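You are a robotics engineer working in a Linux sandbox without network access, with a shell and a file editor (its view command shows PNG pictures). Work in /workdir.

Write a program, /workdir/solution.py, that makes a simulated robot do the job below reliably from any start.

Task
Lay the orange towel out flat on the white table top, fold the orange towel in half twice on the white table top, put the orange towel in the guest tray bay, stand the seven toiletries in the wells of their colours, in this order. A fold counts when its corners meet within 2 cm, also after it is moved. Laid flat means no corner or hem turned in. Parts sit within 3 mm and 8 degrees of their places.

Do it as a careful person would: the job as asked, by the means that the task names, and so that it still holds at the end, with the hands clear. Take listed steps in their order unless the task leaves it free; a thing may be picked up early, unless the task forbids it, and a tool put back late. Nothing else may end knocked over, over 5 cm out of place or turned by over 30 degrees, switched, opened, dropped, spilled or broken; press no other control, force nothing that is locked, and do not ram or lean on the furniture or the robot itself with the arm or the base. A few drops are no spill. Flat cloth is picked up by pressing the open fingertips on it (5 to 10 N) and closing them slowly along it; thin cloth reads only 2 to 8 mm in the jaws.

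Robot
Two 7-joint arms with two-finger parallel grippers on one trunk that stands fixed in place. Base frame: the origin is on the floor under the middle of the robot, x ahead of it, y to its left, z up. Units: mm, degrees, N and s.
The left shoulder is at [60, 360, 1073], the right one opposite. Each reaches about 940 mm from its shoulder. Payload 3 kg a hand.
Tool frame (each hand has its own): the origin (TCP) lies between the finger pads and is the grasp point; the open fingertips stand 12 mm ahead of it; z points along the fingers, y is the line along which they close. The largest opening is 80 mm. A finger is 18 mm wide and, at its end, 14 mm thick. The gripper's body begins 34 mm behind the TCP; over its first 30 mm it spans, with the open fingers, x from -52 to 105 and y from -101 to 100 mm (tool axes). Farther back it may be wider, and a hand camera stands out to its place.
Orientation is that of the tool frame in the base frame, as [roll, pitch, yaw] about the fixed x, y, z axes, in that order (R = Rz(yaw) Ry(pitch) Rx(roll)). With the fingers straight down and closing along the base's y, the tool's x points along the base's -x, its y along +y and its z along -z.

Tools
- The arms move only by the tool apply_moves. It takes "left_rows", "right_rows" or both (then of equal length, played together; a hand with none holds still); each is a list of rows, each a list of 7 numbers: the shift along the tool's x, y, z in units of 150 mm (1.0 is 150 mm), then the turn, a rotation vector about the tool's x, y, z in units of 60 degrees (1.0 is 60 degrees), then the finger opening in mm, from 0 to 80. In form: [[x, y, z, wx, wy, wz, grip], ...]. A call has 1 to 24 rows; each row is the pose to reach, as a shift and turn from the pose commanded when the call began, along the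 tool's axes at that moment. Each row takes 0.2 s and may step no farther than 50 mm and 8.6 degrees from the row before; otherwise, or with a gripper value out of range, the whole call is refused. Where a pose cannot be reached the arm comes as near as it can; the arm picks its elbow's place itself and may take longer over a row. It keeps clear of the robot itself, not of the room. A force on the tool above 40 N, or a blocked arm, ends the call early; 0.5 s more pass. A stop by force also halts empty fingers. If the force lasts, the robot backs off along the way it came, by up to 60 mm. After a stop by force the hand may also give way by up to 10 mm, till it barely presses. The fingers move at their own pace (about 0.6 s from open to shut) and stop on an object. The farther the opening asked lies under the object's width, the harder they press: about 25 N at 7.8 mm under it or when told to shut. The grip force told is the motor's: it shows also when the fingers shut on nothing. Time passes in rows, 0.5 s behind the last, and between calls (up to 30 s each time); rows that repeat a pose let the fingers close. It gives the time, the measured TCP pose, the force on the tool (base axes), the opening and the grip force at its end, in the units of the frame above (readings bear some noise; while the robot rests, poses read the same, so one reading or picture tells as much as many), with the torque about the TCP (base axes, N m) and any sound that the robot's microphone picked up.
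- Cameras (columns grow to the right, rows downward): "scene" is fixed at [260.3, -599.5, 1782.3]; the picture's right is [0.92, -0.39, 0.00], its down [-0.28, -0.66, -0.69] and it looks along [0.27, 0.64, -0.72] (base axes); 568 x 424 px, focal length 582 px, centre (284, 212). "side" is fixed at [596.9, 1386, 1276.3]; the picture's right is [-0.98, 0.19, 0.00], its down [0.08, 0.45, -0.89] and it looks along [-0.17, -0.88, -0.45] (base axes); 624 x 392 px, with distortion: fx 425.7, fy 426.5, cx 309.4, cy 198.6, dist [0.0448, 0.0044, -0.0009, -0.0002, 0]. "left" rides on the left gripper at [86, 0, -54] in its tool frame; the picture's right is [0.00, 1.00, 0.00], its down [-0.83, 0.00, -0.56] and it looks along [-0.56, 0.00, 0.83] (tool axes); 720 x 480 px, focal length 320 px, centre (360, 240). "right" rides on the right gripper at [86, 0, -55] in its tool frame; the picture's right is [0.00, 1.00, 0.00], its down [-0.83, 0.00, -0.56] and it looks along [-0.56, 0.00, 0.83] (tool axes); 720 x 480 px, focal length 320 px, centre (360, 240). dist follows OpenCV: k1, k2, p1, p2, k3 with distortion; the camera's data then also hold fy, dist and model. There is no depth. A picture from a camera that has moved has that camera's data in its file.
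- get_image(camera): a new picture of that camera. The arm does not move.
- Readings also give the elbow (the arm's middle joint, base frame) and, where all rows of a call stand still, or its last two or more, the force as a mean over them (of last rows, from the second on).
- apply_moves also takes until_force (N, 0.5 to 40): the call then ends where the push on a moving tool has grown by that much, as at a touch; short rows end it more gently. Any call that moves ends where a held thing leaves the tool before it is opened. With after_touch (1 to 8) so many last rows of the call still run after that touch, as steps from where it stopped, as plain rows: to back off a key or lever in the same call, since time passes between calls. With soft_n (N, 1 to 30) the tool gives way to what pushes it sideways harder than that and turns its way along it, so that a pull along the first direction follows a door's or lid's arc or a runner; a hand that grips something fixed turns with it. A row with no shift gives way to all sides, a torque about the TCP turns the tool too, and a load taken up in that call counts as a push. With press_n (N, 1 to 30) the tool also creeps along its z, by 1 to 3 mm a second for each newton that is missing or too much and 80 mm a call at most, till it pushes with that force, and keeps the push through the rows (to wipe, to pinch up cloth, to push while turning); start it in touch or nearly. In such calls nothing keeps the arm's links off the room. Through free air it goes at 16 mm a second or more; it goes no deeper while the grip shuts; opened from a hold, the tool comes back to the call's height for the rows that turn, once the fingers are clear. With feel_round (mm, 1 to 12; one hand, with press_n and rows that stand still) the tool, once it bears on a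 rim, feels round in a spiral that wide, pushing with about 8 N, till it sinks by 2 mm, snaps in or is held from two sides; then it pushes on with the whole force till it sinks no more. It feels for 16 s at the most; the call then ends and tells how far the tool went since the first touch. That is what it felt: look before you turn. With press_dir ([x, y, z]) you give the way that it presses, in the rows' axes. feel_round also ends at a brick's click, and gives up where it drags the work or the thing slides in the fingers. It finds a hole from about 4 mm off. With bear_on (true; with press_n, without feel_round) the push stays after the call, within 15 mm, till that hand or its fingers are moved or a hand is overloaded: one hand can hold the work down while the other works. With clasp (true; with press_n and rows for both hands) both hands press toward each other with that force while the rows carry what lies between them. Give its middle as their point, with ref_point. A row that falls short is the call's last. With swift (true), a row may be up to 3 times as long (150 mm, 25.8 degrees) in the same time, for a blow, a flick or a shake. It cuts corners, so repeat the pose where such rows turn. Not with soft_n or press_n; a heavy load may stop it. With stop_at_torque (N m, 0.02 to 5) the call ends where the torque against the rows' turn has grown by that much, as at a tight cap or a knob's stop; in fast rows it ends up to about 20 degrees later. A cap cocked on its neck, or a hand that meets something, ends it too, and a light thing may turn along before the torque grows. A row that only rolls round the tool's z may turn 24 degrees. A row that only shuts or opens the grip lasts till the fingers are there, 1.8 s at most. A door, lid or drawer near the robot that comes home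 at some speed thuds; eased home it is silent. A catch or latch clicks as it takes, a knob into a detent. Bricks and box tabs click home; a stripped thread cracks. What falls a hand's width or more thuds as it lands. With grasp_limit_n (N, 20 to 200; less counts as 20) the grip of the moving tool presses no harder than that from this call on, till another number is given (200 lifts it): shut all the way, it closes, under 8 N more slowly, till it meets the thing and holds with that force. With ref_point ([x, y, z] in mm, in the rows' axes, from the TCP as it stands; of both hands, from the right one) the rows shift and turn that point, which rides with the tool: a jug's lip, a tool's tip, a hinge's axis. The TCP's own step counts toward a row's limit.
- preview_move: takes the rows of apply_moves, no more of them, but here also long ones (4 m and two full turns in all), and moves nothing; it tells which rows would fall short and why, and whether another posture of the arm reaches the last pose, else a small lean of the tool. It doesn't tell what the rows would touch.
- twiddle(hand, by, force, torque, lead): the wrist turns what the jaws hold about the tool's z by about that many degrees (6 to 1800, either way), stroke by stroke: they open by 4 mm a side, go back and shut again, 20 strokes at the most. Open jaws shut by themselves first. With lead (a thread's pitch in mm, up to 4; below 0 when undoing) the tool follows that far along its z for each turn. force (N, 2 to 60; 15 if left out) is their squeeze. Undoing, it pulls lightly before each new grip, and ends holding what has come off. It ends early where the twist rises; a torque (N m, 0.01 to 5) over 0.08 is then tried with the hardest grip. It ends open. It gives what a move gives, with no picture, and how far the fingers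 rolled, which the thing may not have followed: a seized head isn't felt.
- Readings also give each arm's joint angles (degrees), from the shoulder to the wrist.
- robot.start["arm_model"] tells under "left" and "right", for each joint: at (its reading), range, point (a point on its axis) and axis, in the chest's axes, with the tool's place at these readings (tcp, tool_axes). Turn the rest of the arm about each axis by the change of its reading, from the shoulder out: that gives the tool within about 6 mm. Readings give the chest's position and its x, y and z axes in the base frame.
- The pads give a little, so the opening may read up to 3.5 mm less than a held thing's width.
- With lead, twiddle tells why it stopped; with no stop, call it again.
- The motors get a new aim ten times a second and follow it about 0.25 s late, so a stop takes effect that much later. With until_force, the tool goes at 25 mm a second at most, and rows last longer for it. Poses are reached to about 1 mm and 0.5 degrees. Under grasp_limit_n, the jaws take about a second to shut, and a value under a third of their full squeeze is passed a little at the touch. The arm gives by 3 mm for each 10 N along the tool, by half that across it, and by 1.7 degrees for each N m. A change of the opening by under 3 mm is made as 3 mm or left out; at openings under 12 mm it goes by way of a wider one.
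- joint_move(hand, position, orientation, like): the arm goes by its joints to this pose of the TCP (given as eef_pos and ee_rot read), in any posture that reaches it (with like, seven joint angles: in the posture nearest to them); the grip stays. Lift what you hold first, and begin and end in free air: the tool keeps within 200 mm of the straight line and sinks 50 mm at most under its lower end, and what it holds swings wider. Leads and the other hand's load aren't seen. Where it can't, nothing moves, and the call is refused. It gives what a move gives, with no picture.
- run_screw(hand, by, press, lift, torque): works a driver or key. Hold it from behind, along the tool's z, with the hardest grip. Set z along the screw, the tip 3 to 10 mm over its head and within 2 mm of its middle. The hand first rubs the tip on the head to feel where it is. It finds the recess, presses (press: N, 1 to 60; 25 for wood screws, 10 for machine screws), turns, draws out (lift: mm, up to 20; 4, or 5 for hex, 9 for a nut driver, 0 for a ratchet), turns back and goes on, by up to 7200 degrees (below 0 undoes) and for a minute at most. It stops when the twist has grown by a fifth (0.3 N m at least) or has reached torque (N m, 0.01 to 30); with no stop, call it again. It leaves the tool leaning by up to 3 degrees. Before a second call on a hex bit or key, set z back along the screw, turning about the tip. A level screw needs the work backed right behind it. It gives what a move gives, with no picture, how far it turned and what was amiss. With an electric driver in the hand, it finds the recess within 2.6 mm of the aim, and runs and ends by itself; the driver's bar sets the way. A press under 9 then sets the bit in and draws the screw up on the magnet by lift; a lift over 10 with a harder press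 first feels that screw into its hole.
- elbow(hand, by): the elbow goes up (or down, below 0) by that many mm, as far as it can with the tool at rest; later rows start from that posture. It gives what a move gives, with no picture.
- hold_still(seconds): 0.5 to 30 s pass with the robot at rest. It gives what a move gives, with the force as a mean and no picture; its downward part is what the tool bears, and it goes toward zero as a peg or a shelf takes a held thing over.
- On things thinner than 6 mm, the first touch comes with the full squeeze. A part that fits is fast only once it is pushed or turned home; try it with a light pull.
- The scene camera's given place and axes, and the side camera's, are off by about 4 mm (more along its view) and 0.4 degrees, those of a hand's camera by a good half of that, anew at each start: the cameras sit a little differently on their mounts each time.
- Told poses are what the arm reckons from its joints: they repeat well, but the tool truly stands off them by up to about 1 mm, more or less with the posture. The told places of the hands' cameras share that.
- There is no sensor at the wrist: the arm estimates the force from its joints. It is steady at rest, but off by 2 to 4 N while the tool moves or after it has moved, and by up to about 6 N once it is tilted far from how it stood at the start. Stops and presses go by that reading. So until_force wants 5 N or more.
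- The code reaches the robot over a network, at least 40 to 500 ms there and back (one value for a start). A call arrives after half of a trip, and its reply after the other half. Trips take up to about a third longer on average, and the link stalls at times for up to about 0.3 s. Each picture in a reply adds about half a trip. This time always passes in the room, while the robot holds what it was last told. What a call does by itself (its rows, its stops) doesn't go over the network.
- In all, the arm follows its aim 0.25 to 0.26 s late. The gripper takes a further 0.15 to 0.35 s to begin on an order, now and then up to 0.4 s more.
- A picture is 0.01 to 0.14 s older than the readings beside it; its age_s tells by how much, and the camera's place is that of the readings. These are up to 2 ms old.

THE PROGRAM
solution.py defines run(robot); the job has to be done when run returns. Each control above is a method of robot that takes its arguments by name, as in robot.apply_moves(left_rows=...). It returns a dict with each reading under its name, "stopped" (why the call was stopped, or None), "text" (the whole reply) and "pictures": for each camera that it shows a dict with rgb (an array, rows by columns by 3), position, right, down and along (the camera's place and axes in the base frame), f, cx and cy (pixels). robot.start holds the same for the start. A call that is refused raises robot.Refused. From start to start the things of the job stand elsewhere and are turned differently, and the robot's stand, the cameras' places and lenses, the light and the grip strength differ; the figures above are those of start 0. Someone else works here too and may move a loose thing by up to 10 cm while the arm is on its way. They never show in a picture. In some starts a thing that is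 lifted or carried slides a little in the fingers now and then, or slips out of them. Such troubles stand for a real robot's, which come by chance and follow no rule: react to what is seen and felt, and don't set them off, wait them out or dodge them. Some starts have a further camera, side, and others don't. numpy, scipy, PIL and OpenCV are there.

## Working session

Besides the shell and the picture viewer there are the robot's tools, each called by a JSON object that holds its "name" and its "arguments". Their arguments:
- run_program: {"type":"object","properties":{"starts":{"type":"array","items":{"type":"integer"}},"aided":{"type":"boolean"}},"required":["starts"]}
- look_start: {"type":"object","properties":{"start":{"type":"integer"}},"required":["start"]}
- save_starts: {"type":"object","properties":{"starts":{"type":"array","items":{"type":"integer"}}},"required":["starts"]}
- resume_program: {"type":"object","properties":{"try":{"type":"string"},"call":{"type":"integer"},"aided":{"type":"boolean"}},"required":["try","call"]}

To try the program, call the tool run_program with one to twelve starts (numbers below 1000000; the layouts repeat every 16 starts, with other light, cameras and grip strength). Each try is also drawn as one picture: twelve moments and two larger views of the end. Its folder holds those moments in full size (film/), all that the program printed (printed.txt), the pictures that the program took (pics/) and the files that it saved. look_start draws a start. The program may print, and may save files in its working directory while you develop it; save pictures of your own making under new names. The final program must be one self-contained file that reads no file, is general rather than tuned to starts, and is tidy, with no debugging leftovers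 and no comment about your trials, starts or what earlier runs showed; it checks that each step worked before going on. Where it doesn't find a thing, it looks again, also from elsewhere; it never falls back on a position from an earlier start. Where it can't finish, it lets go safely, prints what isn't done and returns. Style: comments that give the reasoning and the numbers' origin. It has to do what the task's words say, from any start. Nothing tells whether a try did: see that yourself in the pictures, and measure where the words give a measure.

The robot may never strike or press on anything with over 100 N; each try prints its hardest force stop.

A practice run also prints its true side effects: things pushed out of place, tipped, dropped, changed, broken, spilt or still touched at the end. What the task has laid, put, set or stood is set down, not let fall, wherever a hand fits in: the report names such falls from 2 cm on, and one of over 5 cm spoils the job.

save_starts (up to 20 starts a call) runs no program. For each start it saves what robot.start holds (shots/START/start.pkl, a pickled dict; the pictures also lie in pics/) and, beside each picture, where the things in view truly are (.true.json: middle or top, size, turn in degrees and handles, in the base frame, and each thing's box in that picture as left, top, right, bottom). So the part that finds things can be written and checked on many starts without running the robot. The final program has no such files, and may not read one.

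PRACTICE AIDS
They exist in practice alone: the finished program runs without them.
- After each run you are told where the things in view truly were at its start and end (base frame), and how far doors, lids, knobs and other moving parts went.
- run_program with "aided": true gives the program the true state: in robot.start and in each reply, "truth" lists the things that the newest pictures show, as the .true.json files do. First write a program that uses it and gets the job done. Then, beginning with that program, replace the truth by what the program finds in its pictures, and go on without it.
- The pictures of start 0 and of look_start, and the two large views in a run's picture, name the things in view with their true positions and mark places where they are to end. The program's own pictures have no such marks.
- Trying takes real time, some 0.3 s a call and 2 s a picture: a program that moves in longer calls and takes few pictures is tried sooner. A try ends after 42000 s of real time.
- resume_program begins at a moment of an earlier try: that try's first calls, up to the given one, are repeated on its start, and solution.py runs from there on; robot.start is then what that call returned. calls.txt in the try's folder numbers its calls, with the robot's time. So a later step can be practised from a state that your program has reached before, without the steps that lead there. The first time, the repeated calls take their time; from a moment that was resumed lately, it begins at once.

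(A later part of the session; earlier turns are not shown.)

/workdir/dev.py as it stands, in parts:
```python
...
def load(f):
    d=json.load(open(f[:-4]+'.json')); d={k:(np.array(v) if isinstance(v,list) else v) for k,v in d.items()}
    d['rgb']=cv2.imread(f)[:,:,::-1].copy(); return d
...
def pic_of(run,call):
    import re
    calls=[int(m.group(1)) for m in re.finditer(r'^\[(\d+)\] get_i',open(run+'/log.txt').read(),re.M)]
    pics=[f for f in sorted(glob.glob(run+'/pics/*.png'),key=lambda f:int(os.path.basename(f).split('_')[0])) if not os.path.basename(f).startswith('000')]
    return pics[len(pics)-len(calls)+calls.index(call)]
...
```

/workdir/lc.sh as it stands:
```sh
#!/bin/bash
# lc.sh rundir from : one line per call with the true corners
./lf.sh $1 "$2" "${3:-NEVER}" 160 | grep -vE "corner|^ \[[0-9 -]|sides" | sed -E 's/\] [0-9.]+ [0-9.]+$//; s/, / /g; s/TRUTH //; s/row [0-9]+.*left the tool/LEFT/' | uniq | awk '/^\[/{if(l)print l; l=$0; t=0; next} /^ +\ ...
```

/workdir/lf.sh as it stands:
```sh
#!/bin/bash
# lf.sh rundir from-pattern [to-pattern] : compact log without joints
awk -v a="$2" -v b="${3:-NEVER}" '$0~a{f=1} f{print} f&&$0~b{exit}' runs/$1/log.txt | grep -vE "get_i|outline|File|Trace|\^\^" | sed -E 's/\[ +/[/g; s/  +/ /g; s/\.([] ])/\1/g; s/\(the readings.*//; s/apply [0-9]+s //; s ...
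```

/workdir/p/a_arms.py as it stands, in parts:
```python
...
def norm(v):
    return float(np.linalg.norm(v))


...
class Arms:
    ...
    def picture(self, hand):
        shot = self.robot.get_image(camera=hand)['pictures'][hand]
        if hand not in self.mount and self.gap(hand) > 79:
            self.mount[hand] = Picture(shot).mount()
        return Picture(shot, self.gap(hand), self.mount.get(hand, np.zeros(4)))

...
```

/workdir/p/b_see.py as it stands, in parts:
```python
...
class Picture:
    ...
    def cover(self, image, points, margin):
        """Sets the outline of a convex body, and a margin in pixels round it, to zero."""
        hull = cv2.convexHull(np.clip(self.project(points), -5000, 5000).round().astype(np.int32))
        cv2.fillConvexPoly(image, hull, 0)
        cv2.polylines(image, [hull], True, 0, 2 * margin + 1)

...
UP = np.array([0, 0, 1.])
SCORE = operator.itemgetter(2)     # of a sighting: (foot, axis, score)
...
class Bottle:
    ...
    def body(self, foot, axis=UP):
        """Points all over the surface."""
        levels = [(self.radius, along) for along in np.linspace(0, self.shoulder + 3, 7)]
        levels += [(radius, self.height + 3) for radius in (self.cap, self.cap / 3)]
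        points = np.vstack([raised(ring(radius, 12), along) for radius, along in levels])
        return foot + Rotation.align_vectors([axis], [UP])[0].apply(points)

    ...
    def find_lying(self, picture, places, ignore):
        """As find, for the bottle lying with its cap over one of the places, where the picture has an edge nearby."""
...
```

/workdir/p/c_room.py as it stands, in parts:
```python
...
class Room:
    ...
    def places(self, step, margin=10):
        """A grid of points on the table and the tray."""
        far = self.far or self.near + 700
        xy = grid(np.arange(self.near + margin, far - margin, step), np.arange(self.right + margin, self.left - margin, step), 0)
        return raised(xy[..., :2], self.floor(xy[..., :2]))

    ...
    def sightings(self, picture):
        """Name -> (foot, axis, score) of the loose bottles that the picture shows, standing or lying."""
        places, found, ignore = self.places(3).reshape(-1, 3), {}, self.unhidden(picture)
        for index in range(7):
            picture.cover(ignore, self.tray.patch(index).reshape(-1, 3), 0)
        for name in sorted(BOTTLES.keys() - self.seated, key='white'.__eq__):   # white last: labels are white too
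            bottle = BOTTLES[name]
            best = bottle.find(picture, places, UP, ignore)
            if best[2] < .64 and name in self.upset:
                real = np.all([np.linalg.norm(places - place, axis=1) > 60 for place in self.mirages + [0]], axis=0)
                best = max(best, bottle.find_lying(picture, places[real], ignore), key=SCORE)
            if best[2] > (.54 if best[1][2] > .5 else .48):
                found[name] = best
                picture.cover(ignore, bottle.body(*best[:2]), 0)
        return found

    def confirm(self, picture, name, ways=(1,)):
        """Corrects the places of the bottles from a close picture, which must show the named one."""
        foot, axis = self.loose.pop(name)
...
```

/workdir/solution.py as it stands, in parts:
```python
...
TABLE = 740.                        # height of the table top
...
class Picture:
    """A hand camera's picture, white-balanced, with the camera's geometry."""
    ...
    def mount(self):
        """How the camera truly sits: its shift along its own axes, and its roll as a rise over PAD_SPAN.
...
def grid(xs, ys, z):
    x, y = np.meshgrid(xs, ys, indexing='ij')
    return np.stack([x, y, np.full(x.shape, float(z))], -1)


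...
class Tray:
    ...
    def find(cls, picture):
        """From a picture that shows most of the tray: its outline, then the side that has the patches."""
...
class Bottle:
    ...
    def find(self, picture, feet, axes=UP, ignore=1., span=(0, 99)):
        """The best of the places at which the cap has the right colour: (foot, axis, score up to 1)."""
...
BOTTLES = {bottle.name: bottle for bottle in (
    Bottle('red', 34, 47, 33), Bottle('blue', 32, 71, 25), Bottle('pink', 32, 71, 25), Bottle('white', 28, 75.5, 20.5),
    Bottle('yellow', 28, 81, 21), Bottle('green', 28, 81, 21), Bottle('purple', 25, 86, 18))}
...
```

```bash
cd /workdir; cat p/a_arms.py p/d_outline.py p/t_dev.py p/t_full.py build.sh
```

```text
"""Lay out and fold the orange towel, put it in the tray's bay, stand the toiletries in their wells.

Lengths are in mm and angles in degrees, in the robot's base frame. Everything is found with the two
hand cameras, and is looked at again just before it is touched, since loose things may be moved.
"""
import collections
import contextlib
import itertools
import operator

import cv2
import numpy as np
from scipy import ndimage, optimize, sparse, spatial
from scipy.spatial.transform import Rotation

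HANDS = ('left', 'right')
SIDE = {'left': 1, 'right': -1}
OTHER = {'left': 'right', 'right': 'left'}
SHOULDER = {'left': np.array([60., 360, 1073]), 'right': np.array([60., -360, 1073])}
CAMERA = np.array([85.5, 0, -54])   # a hand camera's place in the tool frame
CAMERA_TILT = 34.2                  # angle between its view and the fingers
TABLE = 740.                        # height of the table top
TRAVEL = TABLE + 150                # fingertips at this height clear everything that stands on the table
WIDTH, LENGTH, LAYER = 295., 477., 3.   # the flat towel's size, as measured in pictures, and its thickness


class Trouble(Exception):
    """A step went wrong; the caller looks again and retries, or gives up."""


# ---------------------------------------------------------------- geometry

def norm(v):
    return float(np.linalg.norm(v))


def unit(v):
    return np.array(v, float) / max(norm(v), 1e-9)


def bearing(v):
    return np.degrees(np.arctan2(v[1], v[0]))


def heading(angle):
    return np.array([np.cos(np.radians(angle)), np.sin(np.radians(angle))])


def normal(v):
    """v turned left by a right angle."""
    return np.array([-v[1], v[0]])


def wrap(angle, middle=0.):
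    return (angle - middle + 180) % 360 - 180 + middle


# A pose is [x, y, z, yaw, lean_x, lean_y, grip]. At yaw 0 the fingers close along the base's y and the
# camera is on the robot's side. The lean tells where the fingers point, in degrees from straight down.
# Yaw is kept unwrapped, so that interpolating it never winds the wrist through its end stop.

def axes(pose):
    lean = Rotation.from_rotvec([pose[5], -pose[4], 0], degrees=True)
    return (lean * Rotation.from_euler('z', pose[3], degrees=True)).as_matrix() @ np.diag([-1., 1, -1])


def lifted(pose, by, grip=None):
    pose = pose + by * np.eye(7)[2]
    pose[6] = pose[6] if grip is None else grip
    return pose


def pitched(point, yaw, pitch, grip):
    """A pose that leans about the jaws' closing line; the camera sinks with a pitch above 0."""
    return np.array([*point, yaw, *(pitch * heading(yaw)), grip])


def middle_yaw(hand, xy):
    """The yaw at which the last joint (range -209 to 119) is in the middle of its travel."""
    return bearing(np.asarray(xy[:2]) - SHOULDER[hand][:2]) - 45 * SIDE[hand]


def easy_yaw(hand, xy, yaw, limit=140):
    """This yaw, or the one opposite (the jaws are symmetric) if the wrist would be near its stop."""
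    middle = middle_yaw(hand, xy)
    return wrap(yaw if abs(wrap(yaw - middle)) < limit else yaw + 180, middle)


def stretch(hand, pose):
    """Distance from shoulder to wrist, which lies 207 behind the TCP and 88 off the tool's axis."""
    z = axes(pose)[:, 2]
    w = pose[:3] - SHOULDER[hand] - 207 * z
    return norm(w - 88 * unit(w - (w @ z) * z))


def in_reach(hand, pose):
    """Upper arm and forearm span 719 when straight and 241 when the elbow is as shut as the robot lets it go.

    The robot also keeps the wrist some 220 away from the other shoulder.
    """
    return 243 < stretch(hand, pose) < 708 and norm(pose[:3] - 207 * axes(pose)[:, 2] - SHOULDER[OTHER[hand]]) > 240


def least_lean(hand, point):
    """The smallest lean toward or away from the shoulder with which the hand reaches a point."""
    out = unit(point[:2] - SHOULDER[hand][:2])
    for angle in sorted(range(-40, 61, 2), key=abs):
        if 246 < stretch(hand, np.array([*point[:3], 0, *(angle * out), 0])) < 705:
            break
    return angle * out


def round_shoulder(hand, pose):
    """The pose, moved outward if the elbow would have to shut too far for it."""
    pose = pose.copy()
    while stretch(hand, pose) < 243:
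        pose[:2] += 2 * unit(pose[:2] - SHOULDER[hand][:2])
    return pose


# ---------------------------------------------------------------- arms

class Arms:
    """Moves the hands through absolute poses and keeps track of what was commanded."""

    def __init__(self, robot):
        self.robot = robot
        self.reply = robot.hold_still(seconds=.5)
        self.pose = {hand: self.measured(hand) for hand in HANDS}
        for hand in HANDS:
            self.pose[hand][6] = 0 if self.reply[hand + '_gripper_force'] > 10 else min(80, round(self.gap(hand)))
        self.free_x = 660.      # up to here a hand can turn and lean without meeting the wall's rail
        self.mount = {}         # each hand camera's mounting error, found in its first picture

    def gap(self, hand):
        return self.reply[hand + '_finger_gap']

    def measured(self, hand):
        turn = Rotation.from_euler('xyz', self.reply[hand + '_ee_rot'], degrees=True).as_matrix()
        point, z = np.array(self.reply[hand + '_eef_pos']), turn[:, 2]
        lean = unit(z[:2]) * np.degrees(np.arctan2(norm(z[:2]), -z[2]))
        x = Rotation.from_rotvec([-lean[1], lean[0], 0], degrees=True).apply(turn[:, 0])
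        return np.array([*point, wrap(bearing(-x), middle_yaw(hand, point)), *lean, 0.])

    def sync(self, hand):
        self.pose[hand][:6] = self.measured(hand)[:6]

    @staticmethod
    def changed(hand, pose, xy=None, z=None, yaw=None, lean=None, grip=None):
        """A copy of the pose with some parts replaced; a moved hand leans as little as it can."""
        pose = pose.copy()
        for where, value in ((slice(0, 2), xy), (2, z), (3, yaw), (slice(4, 6), lean), (6, grip)):
            if value is not None:
                pose[where] = value
        if lean is None and (xy is not None or z is not None):
            pose[4:6] = least_lean(hand, pose)
        return pose

    def plan(self, ways, step):
        """Cuts the hands' ways into rows of at most `step` mm and 7.8 degrees (the limit is 8.6)."""
        rows, last = [], {hand: self.pose[hand] for hand in ways}
        for marks in zip(*ways.values()):
            goal = {hand: self.changed(hand, last[hand], **mark) if isinstance(mark, dict) else np.array(mark, float)
                    for hand, mark in zip(ways, marks)}
            moves = [goal[hand] - last[hand] for hand in ways]
            count = int(np.ceil(max(max(1, norm(d[:3]) / step, norm(d[3:6]) / 7.8) for d in moves) - 1e-6))
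            rows += [{hand: last[hand] + d * (i + 1) / count for hand, d in zip(ways, moves)} for i in range(count)]
            last = goal
        return rows

    def relative(self, hand, pose):
        back = axes(self.pose[hand]).T
        turn = Rotation.from_matrix(back @ axes(pose)).as_rotvec(degrees=True)
        return [float(v) for v in (*(back @ (pose - self.pose[hand])[:3] / 150), *(turn / 60), np.clip(pose[6], 0, 80))]

    def move(self, ways, step=45., least_gap=None, **options):
        """Takes each hand along its way, a list of poses or of changes to the pose before.

        Returns why the robot stopped early, or None. A stop that was not asked for raises Trouble.
        With least_gap, the way ends as soon as the fingers are found to have closed past that.
        """
        rows = self.plan(ways, step)
        rows = self.plan({hand: [round_shoulder(hand, row[hand]) for row in rows] for hand in ways}, step + 2)
        while rows:
            batch, rows = rows[:24], rows[24:]
            try:
                self.reply = self.robot.apply_moves(
                    **{hand + '_rows': [self.relative(hand, row[hand]) for row in batch] for hand in ways}, **options)
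            except self.robot.Refused as refusal:
                raise Trouble(f'a move was refused: {refusal}') from refusal
            stopped = self.reply['stopped']
            for hand in ways:
                self.pose[hand] = batch[-1][hand].copy()
                if stopped or 'press_n' in options:
                    self.sync(hand)
            if least_gap and any(self.gap(hand) < least_gap for hand in ways):
                return 'slipped'
            if not stopped:
                if any(norm((self.measured(hand) - self.pose[hand])[:3]) > 20 for hand in ways):
                    log([l for l in self.reply['text'].split('\n') if 'short' in l])
                    for hand in ways:
                        self.raise_elbow(hand)
                    raise Trouble('the arm fell short of its aim')
                continue
            if 'left the' not in stopped:
                if options.keys() & {'until_force', 'feel_round'}:
                    return stopped
                raise Trouble(f'the arm was stopped: {stopped}')
            # Cloth settling in the jaws is also told as a loss, so finish the way and judge afterwards.
            done = np.argmin([sum(norm((row[h] - self.pose[h])[:6]) + .1 * abs(row[h][6] - self.gap(h)) for h in ways)
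                              for row in batch])
            rest = batch[min(done + 1, len(batch) - 1):] + rows
            for hand in ways:
                self.pose[hand][6] = batch[done][hand][6]
            rows = self.plan({hand: [row[hand] for row in rest] for hand in ways}, step)
        return None

    def can_follow(self, hand, *way):
        rows = self.plan({hand: list(way)}, 150)
        rows = [self.relative(hand, rows[i][hand]) for i in np.unique(np.linspace(0, len(rows) - 1, 24).round().astype(int))]
        text = self.robot.preview_move(**{hand + '_rows': rows})['text']
        log('PREVIEW', text)
        return 'short by' not in text

    def go(self, hand, *way, **options):
        return self.move({hand: list(way)}, **options)

    def withdrawn(self, hand):
        """The way up to travel height and back from the wall, without turning."""
        up = self.pose[hand].copy()
        up[2] = max(up[2], TRAVEL)
        back = up.copy()
        back[0] = min(back[0], self.free_x)
        if not in_reach(hand, back):
            back[4:6] = least_lean(hand, back)
        return [up, back]

    def park(self, *hands):
        """Out to the hand's own side, where it hinders neither the other arm nor its view."""
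        spots = {hand: np.array([340., 680 * SIDE[hand]]) for hand in hands}
        ways = {hand: self.withdrawn(hand) + [dict(xy=spot, z=TABLE + 280, yaw=0, grip=80)]
                for hand, spot in spots.items() if norm(self.pose[hand][:2] - spot) > 10}
        for hand in ways:
            self.unwind(hand)
            ways[hand][:2] = self.withdrawn(hand)
        if ways:
            self.move(ways)

    def raise_elbow(self, hand):
        with contextlib.suppress(self.robot.Refused):
            self.reply = self.robot.elbow(hand=hand, by=200)
        self.sync(hand)

    def unwind(self, hand, always=False):
        """Elbow and forearm drift sideways over many moves, toward their stops; this sets them upright again."""
        joints = self.reply[hand + '_joint angles']
        if abs(joints[2]) < 55 and abs(joints[4]) < 85 and not always:
            return
        with contextlib.suppress(Trouble):
            self.go(hand, *self.withdrawn(hand))
            self.go(hand, lifted(self.pose[hand], max(TABLE + 230 - self.pose[hand][2], 0)))
        out = np.clip(bearing(self.pose[hand][:2] - SHOULDER[hand][:2]), -45, 45)
        spot = SHOULDER[hand][:2] + 430 * heading(out)
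        try:
            self.reply = self.robot.joint_move(hand=hand, position=[*spot.tolist(), TABLE + 260], orientation=[180, 0, 180],
                                               like=[float(out), -10, 0, 140, 0, 50, float(out)])
        except self.robot.Refused:
            self.raise_elbow(hand)
        self.sync(hand)

    def make_room(self, hand, xy):
        """Parks the other hand if it is empty and near the place where this one is going."""
        other = OTHER[hand]
        if self.pose[other][6] > 10 and SIDE[other] * (self.pose[other][1] - xy[1]) < 450:
            self.park(other)

    @staticmethod
    def viewpoint(xy, height, pitch=0., yaw=0.):
        """The pose that puts the camera over xy, looking `pitch` away from straight down toward `yaw`."""
        pose = pitched(np.zeros(3), yaw, pitch - CAMERA_TILT, 80)
        pose[:3] = np.array([*xy, TABLE + height]) - axes(pose) @ CAMERA
        return pose

    def picture(self, hand):
        shot = self.robot.get_image(camera=hand)['pictures'][hand]
        if hand not in self.mount and self.gap(hand) > 79:
            self.mount[hand] = Picture(shot).mount()
        return Picture(shot, self.gap(hand), self.mount.get(hand, np.zeros(4)))

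    def look(self, hand, xy, height, pitch=0., yaw=0.):
        """A picture from over xy, or from as near to that as the arm gets, aimed at the same spot."""
        aim = xy + height * np.tan(np.radians(pitch)) * heading(yaw)
        for back in range(0, 400, 15):
            eye = xy + back * unit(SHOULDER[hand][:2] - xy)
            pose = self.viewpoint(eye, height, np.degrees(np.arctan((aim - eye) @ heading(yaw) / height)), yaw)
            if stretch(hand, pose) < 690 and pose[0] < self.free_x + 30:
                break
        self.unwind(hand)
        self.make_room(hand, xy)
        self.go(hand, *self.withdrawn(hand), pose, pose)    # the repeated row lets the arm settle
        self.sync(hand)
        return self.picture(hand)

# ---------------------------------------------------------------- the towel as seen from above

# `sides` point along the outline and `inward` between them; `bend` is how far the outline strays from the sides.
Corner = collections.namedtuple('Corner', 'point angle sides inward bend')


class Outline:
    """The towel in one picture, drawn on a level plane with a 1 mm grid."""

    def __init__(self, picture, room, z=TABLE + LAYER):
        self.origin = np.array([room.near - 40, room.right])
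        points = grid(np.arange(self.origin[0], room.far), np.arange(room.right, room.left + 10), z)
        self.rgb, seen = picture.sample(picture.rgb, points), picture.sample(picture.clear, points) > .99
        orange = ndimage.binary_opening((picture.sample(picture.colour('towel'), points) > .5) & seen, iterations=2)
        self.mask = ndimage.binary_fill_holes(largest(orange))
        self.area = self.mask.sum() / (WIDTH * LENGTH)      # as a share of the flat towel's
        if self.area < .02:
            raise Trouble('the towel is not in view')
        self.points = points[self.mask][:, :2]
        self.centre = self.points.mean(0)
        self.unseen = ndimage.binary_dilation(~seen, iterations=4)
        self.whole = not np.any(self.mask & self.unseen)
        # The contour runs anticlockwise in steps of 1 mm.
        line = max(cv2.findContours(self.mask.astype(np.uint8), cv2.RETR_EXTERNAL, cv2.CHAIN_APPROX_NONE)[0], key=len)
        line = ndimage.gaussian_filter1d(line[:, 0, ::-1].astype(float), 1.2, axis=0, mode='wrap')
        line = line if cv2.contourArea(line.astype(np.float32), True) > 0 else line[::-1]
        run = np.cumsum(np.linalg.norm(line - np.roll(line, 1, axis=0), axis=1))
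        self.contour = self.origin + np.stack([np.interp(np.arange(run[-1]), run, v, period=run[-1]) for v in line.T], 1)
        self.corners = [corner for corner in self.find_corners() if corner.point[0] > room.near and corner.point[1] < room.left]

    def at(self, image, xy):
        return ndimage.map_coordinates(image, np.moveaxis(xy - self.origin, -1, 0), order=1, mode='nearest')

    def find_corners(self, arm=32):
        back, ahead = (np.roll(self.contour, by, axis=0) - self.contour for by in (arm, -arm))
        angles = (bearing(back.T) - bearing(ahead.T)) % 360
        corners = []
        for i in np.nonzero((angles == ndimage.minimum_filter1d(angles, 41, mode='wrap')) & (angles < 130))[0]:
            if self.at(self.unseen, self.contour[i:i + 1])[0]:
                continue
            # Blur rounds the tip, so the corner is taken where its two sides would meet.
            sides = [self.contour.take(i + way * np.arange(6, arm + 6), axis=0, mode='wrap') for way in (-1, 1)]
            a, b = (unit(side[-8:].mean(0) - side[:8].mean(0)) for side in sides)
            bend = max(np.ptp(side @ normal(u)) for side, u in zip(sides, (a, b)))
            point = np.linalg.lstsq([normal(a), normal(b)], [sides[0].mean(0) @ normal(a), sides[1].mean(0) @ normal(b)])[0]
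            if norm(point - self.contour[i]) > 6:
                point, bend = self.contour[i], bend + 3
            corners.append(Corner(point, (bearing(a) - bearing(b)) % 360, (a, b), unit(a + b), bend))
        return corners

    def edge(self, start, end):
        """The share of the way between two points along which a hem or its shadow shows."""
        along = unit(end - start)
        offsets = grid(np.arange(20, norm(end - start) - 20), np.arange(-30, 31.), 0)
        light = self.at(self.rgb[..., 0] + self.rgb[..., 2], start + offsets[..., :2] @ np.array([along, normal(along)]))
        steps = np.abs(ndimage.gaussian_filter(np.log(light + .02), (5, 1.2), order=(0, 1)))[::4]
        best = np.zeros(steps.shape[1])
        for row in np.minimum(steps / .03, 1):      # the best path that strays by 1 mm in 4 at most
            best = ndimage.maximum_filter1d(best, 3) + row
        return best.max() / len(steps)

# ---- development only
import time, traceback
np.set_printoptions(precision=1, suppress=True, linewidth=250)
LOG = open('log.txt', 'w')
def log(*a): print(*[round(x, 2) if isinstance(x, float) else x for x in a], file=LOG, flush=True)
class Spy:
    def __init__(s, robot): s.r = robot; s.n = 0; s.truth = {t['name']: t for t in robot.start.get('truth', [])}; s.Refused = robot.Refused; s.start = robot.start
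    def __getattr__(s, name):
        def call(**k):
            t = time.time(); r = getattr(s.r, name)(**k); s.n += 1
            hs = [h for h in HANDS if (h + '_rows' in k or k.get('hand') == h) and h + '_eef_pos' in r]
            o = [f'[{s.n}] {name[:5]} {time.time() - t:.0f}s t={r.get("time")}', {a: b for a, b in k.items() if 'rows' not in a and 'dir' not in a} or '']
            for h in hs: o += [h[0].upper(), np.array(r[h + '_eef_pos']), np.array(r[h + '_ee_rot']).round(), 'F', np.array(r[h + '_ft_force']), 'gap', r[h + '_finger_gap'], np.round(r[h + '_joint angles']).astype(int)]
            log(*o, (r.get('stopped') or '').split(';')[0][11:])
            for t in r.get('truth', []):
                old = s.truth.get(t['name']); s.truth[t['name']] = t
                if t['name'] == 'orange towel':
                    if old is None or old['own_corners'] != t['own_corners']: log('     TRUTH', np.array(t['own_corners']).astype(int).tolist(), t['lies_open'], t['top_z'])
                elif old and 'centre' in old and 'centre' in t and 'towel' not in t['name'] and 'pyjama' not in t['name'] and norm(np.subtract(old['centre'], t['centre'])) > 1.5: log('     TRUTH', t['name'], t['centre'], t.get('tilt'))
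            return r
        return call
def report(room):
    T = room.arms.robot.truth
    log('edges', room.near, room.far, room.right, room.left, 'tray', room.tray.centre, room.tray.angle, 'bare', room.bare_wall[[0, -1]] if len(room.bare_wall) else None, room.bare_wall[np.nonzero(np.diff(room.bare_wall) > 11)[0][:, None] + [0, 1]])
    for n, (xy, ax) in room.loose.items():
        t = [v for k, v in T.items() if k.startswith(n) and 'table' not in k]
        log('   ', n, xy, ax, xy[:2] - t[0]['centre'][:2] if t else '')
SHOWN = [0]; SPY = [None]
def show(o, pts=()):
    spy = SPY[0]
    im = np.ascontiguousarray(np.clip(o.rgb * 200, 0, 255).astype(np.uint8)[..., ::-1])
    f = lambda p: tuple((np.array(p[:2]) - o.origin)[::-1].round().astype(int).tolist())
    for k in o.corners:
        cv2.circle(im, f(k.point), 6, (0, 255, 0), 1); cv2.putText(im, '%.0f/%.1f' % (k.angle, k.bend), f(k.point), 0, .6, (255, 0, 0), 2)
    for q in list(pts) + spy.truth.get('orange towel', {}).get('own_corners', []): cv2.circle(im, f(q), 3, (255, 0, 255), -1)
    lo = max(int(o.centre[1] - o.origin[1]) - 350, 0); lo = min(lo, im.shape[1] - 700)
    cv2.imwrite('o_%03d.jpg' % spy.n, im[:520, lo:lo + 700])
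    log('   outline', o.centre, 'area', o.area, o.whole, [(k.point.round().tolist(), round(k.angle), round(float(k.bend), 1)) for k in o.corners])
def spread_of(tag):
    T = SPY[0].truth.get('orange towel')
    if T is None: return log('STAGE', tag, SPY[0].n)
    K = np.array(T['own_corners'], float)
    d = np.linalg.norm(K[:, None, :2] - K[None, :, :2], axis=-1); d = np.sort(d[np.triu_indices(4, 1)]).round().astype(int).tolist()
    log('RESULT', tag, SPY[0].n, 0, T['lies_open'] if tag == 'flat' else d[:2] if tag == 'fold1' else d[-1], K.astype(int).tolist())
def hook(name, tag):
    f = getattr(Folder, name)
    def g(*a, **k):
        try: r = f(*a, **k)
        except Trouble:
            spread_of('bay' if tag == 'bay' else 'fail'); raise
        spread_of(tag); return r
    setattr(Folder, name, g)
for name, tag in (('lay_flat', 'flat'), ('fold_lengthwise', 'fold1'), ('fold_across', 'fold2'), ('carry', 'bay')): hook(name, tag)
final_run = run
def run(robot):
    SPY[0] = Spy(robot)
    try: final_run(SPY[0])
    except Exception as e:
        log(traceback.format_exc()); print('CRASH', repr(e))
#!/bin/bash
cd /workdir; cat p/a_arms.py p/b_see.py p/c_room.py p/d_outline.py p/e_bottles.py p/f_*.py p/t_dev.py $1 > solution.py; python3 -m pyflakes solution.py 2>/dev/null; python3 -c "import ast;ast.parse(open('solution.py').read())"
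```

```bash
cd /workdir; ./lc.sh runs/052_start95 130 150 | cut -c1-220; grep -n "TROUBLE\|choice" runs/052_start95/log.txt | head -30
```

```text
210:choice ('pink', 'right', 0) []
232:choice ('yellow', 'right', 0) []
235:TROUBLE the yellow bottle is not where it was
271:choice ('yellow', 'right', 0) []
292:choice ('red', 'right', 12) []
314:choice ('white', 'left', 0) []
344:choice ('purple', 'right', 12) []
370:choice ('blue', 'right', 22) []
397:choice None []
412:choice ('green', 'right', 30) []awk: fatal: cannot open file `runs/runs/052_start95/log.txt' for reading: No such file or directory
```

```bash
cd /workdir; cat lc.sh; sed -n 228,275p runs/052_start95/log.txt | cut -c1-200; cat > dbg1.py <<'E'
import sys; sys.argv=['x']
exec(open('solution.py').read().split('# ---- development only')[0])
import dev
def log(*a): print(*a)
for call in (142,172):
    f=dev.pic_of('runs/052_start95',call); print(f)
    shot=dev.load(f); pic=Picture(shot); pic=Picture(shot,80,pic.mount())
    xy=grid(np.arange(500,950,3.),np.arange(-500,200,3.),TABLE).reshape(-1,3)
    for n in ('blue','yellow','green','purple','white'):
        r=BOTTLES[n].find(pic,xy); print(n,r)
E
python3 dbg1.py
```

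```text
#!/bin/bash
# lc.sh rundir from : one line per call with the true corners
./lf.sh $1 "$2" "${3:-NEVER}" 160 | grep -vE "corner|^ \[[0-9 -]|sides" | sed -E 's/\] [0-9.]+ [0-9.]+$//; s/, / /g; s/TRUTH //; s/row [0-9]+.*left the tool/LEFT/' | uniq | awk '/^\[/{if(l)print l; l=$0; t=0; next} /^ +\[\[/{if(!t)l=l" "$0; t=1; next} {if(l)print l; l=""; print} END{print l}' | grep -E "\[\[|TROUBLE" | sed -E 's/  +/ /g' | cut -c1-175
     TRUTH pink body lotion miniature [491.0, -318.0, 783.0] 1
   short 4.4
[139] apply 1s t=324.8  R [ 492.  -318.4  810.2] [180.   0. 180.] F [ 1.5 -1.2  1.8] gap 41.9 [  2  14   3 149  -1  17   6] 
[140] apply 1s t=326.6  R [ 492.1 -318.1  899.2] [180.   0. 180.] F [-0.2 -0.2  1.2] gap 41.9 [  2  -1   3 150   1  31   5] 
choice ('yellow', 'right', 0) []
[141] apply 3s t=331.5  R [ 784.8 -150.9  859.2] [ 180.   -0. -180.] F [1.7 0.  0.3] gap 79.7 [12 52  5 71 -5 57 18] 
[142] get_i 1s t=None {'camera': 'right'} 
TROUBLE the yellow bottle is not where it was
[143] apply 2s t=336.0  R [ 489.2 -191.9  967.5] [180. -34. -90.] F [1.9 2.  1.4] gap 79.7 [ 18   4  14 130 -32  69 -40] 
[144] get_i 1s t=None {'camera': 'right'} 
   well red [-12. -12.   0.] 0.0
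   well blue [-12. -12.   0.] 0.0
   well pink [ 0.9 -0.5  0. ] 0.85
   well white [-12. -12.   0.] 0.0
   well yellow [-12. -12.   0.] 0.0
   well green [-12. -12.   0.] 0.0
   well purple [-12. -12.   0.] 0.0
[145] apply 2s t=340.0  R [ 586.8 -340.  1016.5] [ 180.    1. -180.] F [ 1.5 -0.7  0.1] gap 79.7 [  3   0  -1 127   0  52   2] 
[146] get_i 1s t=None {'camera': 'right'} 
[147] apply 2s t=342.9  R [ 586.9 -118.7 1017.4] [ 180.    1. -180.] F [ 1.  -0.6 -1.4] gap 79.7 [ 15   8  10 117  -2  54  26] 
[148] get_i 1s t=None {'camera': 'right'} 
[149] apply 1s t=345.4  L [ 339.9  678.8 1019.2] [180.   0. 180.] F [-0.8  1.8  2.3] gap 78.5 [ 18 -40 -63 143 -39  63 -18] 
[150] apply 1s t=346.1  L [ 339.9  678.8 1019.3] [180.   0. 180.] F [-0.9  1.8  2.3] gap 78.5 [ 18 -40 -63 143 -39  63 -18] 
[151] joint 1s t=347.1 {'hand': 'left', 'position': [364.05591591021545, 664.0559159102154, 1000.0], 'orientation': [180, 0, 180], 'like': [45.0, -10, 0, 140, 0, 50, 45.0]} L [ 363.8  664.1 1000.6] [ 
[152] apply 3s t=351.6  R [ 341.7 -679.5 1019.9] [180.  -0. 180.] F [ 0.4 -0.3  0.3] gap 79.7 [-16 -20 -32 145 -13  53 -38] 
[153] apply 2s t=355.5  L [ 586.8  100.4 1015.7] [ 180.    0. -180.] F [-0.6  1.   2.1] gap 78.5 [ 54  11 -29 115   6  56  22] 
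[154] get_i 1s t=None {'camera': 'left'} 
[155] apply 3s t=360.9  L [ 342.   679.7 1017. ] [-180.    0.  180.] F [-0.8  1.8  1. ] gap 78.5 [ 19 -39 -64 143 -39  63 -19] 
[156] apply 2s t=364.8  R [ 484.  -280.1 1053.5] [ 180.  -26. -180.] F [ 1.8  0.1 -0.1] gap 79.7 [  6  -3   3 122   4  87   8] 
[157] get_i 1s t=None {'camera': 'right'} 
[158] apply 2s t=367.9  R [ 482.7   11.  1053.9] [ 180.  -26. -180.] F [ 1.5 -1.8  0.6] gap 79.7 [22 17 16 98 11 87 35] 
[159] get_i 1s t=None {'camera': 'right'} 
[160] apply 2s t=370.7  R [626.4 -10.  972.8] [-180.  -10. -180.] F [ 0.8 -1.1  0.9] gap 79.7 [22 31 11 88 -1 69 32] 
[161] get_i 1s t=None {'camera': 'right'} 
[162] apply 2s t=374.3  R [ 626.5 -227.8  972.7] [ 180.   -9. -180.] F [ 0.6 -1.7  0.8] gap 79.7 [  7  17   6 110   1  62  12] 
[163] get_i 1s t=None {'camera': 'right'} 
[164] apply 2s t=377.0  R [ 625.7 -430.7  973.1] [180.  -9. 180.] F [ 0.9 -1.   0. ] gap 79.7 [ -5  15  -2 113   0  62  -7] 
[165] get_i 1s t=None {'camera': 'right'} 
[166] apply 1s t=379.2  L [ 341.2  680.7 1017.4] [-180.    0.  180.] F [-0.6  0.2  1. ] gap 78.5 [ 18 -39 -64 143 -39  63 -19] 
[167] apply 0s t=380.0  L [ 341.2  680.7 1017.5] [-180.    0.  180.] F [-0.6  0.2  1. ] gap 78.5 [ 18 -39 -64 143 -39  63 -19] 
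[168] joint 1s t=380.9 {'hand': 'left', 'position': [364.05591591021545, 664.0559159102154, 1000.0], 'orientation': [180, 0, 180], 'like': [45.0, -10, 0, 140, 0, 50, 45.0]} L [ 363.8  664.  1000.4] [-
[169] apply 2s t=383.9  L [ 551.2  340.6 1085.4] [ 180.  -14. -180.] F [-2.3  0.6  1.1] gap 78.5 [ 45  -2 -42 116  -1  80   3] 
[170] get_i 1s t=None {'camera': 'left'} 
choice ('yellow', 'right', 0) []
[171] apply 2s t=388.2  R [ 785.5 -150.8  859.1] [-180.    0. -180.] F [ 0.3 -1.4  0.1] gap 79.7 [14 52  4 71 -4 58 18] 
[172] get_i 1s t=None {'camera': 'right'} 
[173] apply 1s t=390.0  R [ 785.4 -151.   859.3] [-180.    0. -180.] F [ 0.4 -1.4  0.3] gap 47.6 [14 52  4 71 -4 57 18] 
[174] apply 2s t=393.0 {'until_force': 6} R [ 786.2 -151.5  799.5] [-180.    0. -180.] F [ 0.9 -2.   0.7] gap 47.6 [14 58  3 69 -4 53 18] 
runs/052_start95/pics/175_right.png
blue (array([ 858.41921997, -142.40826416,  740.        ]), array([0., 0., 1.]), np.float64(0.5805938562125795))
yellow (array([ 786.2631073 , -151.81741333,  740.        ]), array([0., 0., 1.]), np.float64(0.8898471864567038))
green (array([ 500., -500.,  740.]), array([0., 0., 1.]), 0.0)
purple (array([ 773.33873353, -280.3467056 ,  740.        ]), array([0., 0., 1.]), np.float64(0.1590574139632617))
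white (array([ 825.06185913, -118.53839874,  740.        ]), array([0., 0., 1.]), np.float64(0.28270872401386554))
runs/052_start95/pics/208_right.png
blue (array([ 858.5148363, -142.387162 ,  740.       ]), array([0., 0., 1.]), np.float64(0.5757071755233114))
yellow (array([ 785.92664337, -152.06081772,  740.        ]), array([0., 0., 1.]), np.float64(0.8882514653599514))
green (array([ 500., -500.,  740.]), array([0., 0., 1.]), 0.0)
purple (array([ 773.37913594, -280.26317871,  740.        ]), array([0., 0., 1.]), np.float64(0.15255426698139682))
white (array([ 818.89301729, -123.43482494,  740.        ]), array([0., 0., 1.]), np.float64(0.272139216806097))
```

```bash
cd /workdir; python3 - <<'E'
s=open('p/c_room.py').read()
old=s[s.index("        for name in sorted(BOTTLES.keys() - self.seated, key='white'"):s.index("        return found\n")]
new='''        for name in sorted(BOTTLES.keys() - self.seated, key='white'.__eq__):
            bottle, mask = BOTTLES[name], ignore.copy()
            best = bottle.find(picture, places, UP, mask)
            if name == 'white' and best[2] < .75:       # the labels of the others are white too, but fit less well
                for other, (foot, axis, _) in found.items():
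                    picture.cover(mask, BOTTLES[other].body(foot, axis), 0)
                best = bottle.find(picture, places, UP, mask)
            if best[2] < .64 and name in self.upset:
                real = np.all([np.linalg.norm(places - place, axis=1) > 60 for place in self.mirages + [0]], axis=0)
                best = max(best, bottle.find_lying(picture, places[real], mask), key=SCORE)
            if best[2] > (.54 if best[1][2] > .5 else .48):
                found[name] = best
'''
open('p/c_room.py','w').write(s.replace(old,new))
E
./build.sh p/t_full.py; ls *.py *.sh; ls runs | tail -20; du -sh runs; df -h . | tail -1
```

```text
build.sh
cw.py
dbg.py
dbg1.py
dev.py
ds.py
lb.py
lc.sh
lf.sh
lg.sh
lyd.py
lyset.py
lyt.py
lyv.py
mont.py
om.py
pf.py
plan_sim.py
rel.sh
solution.py
st.py
t1.py
tb1.py
ts1.py
tt1.py
tv.py
tv10.py
tv11.py
tv12.py
tv13.py
tv14.py
tv15.py
tv16.py
tv2.py
tv3.py
tv4.py
tv5.py
tv6.py
tv7.py
tv8.py
tv9.py
wf.py
wset.py
wt.py
045_start75
045_start76
045_start77
045_start78
045_start79
046_start72
047_start72
048_start72
049_start72
050_start72
051_start78
052_start80
052_start83
052_start84
052_start85
052_start89
052_start92
052_start94
052_start95
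053_start85
3.6G	runs
/dev/vda        252G  5.0G   77G   7% /
```

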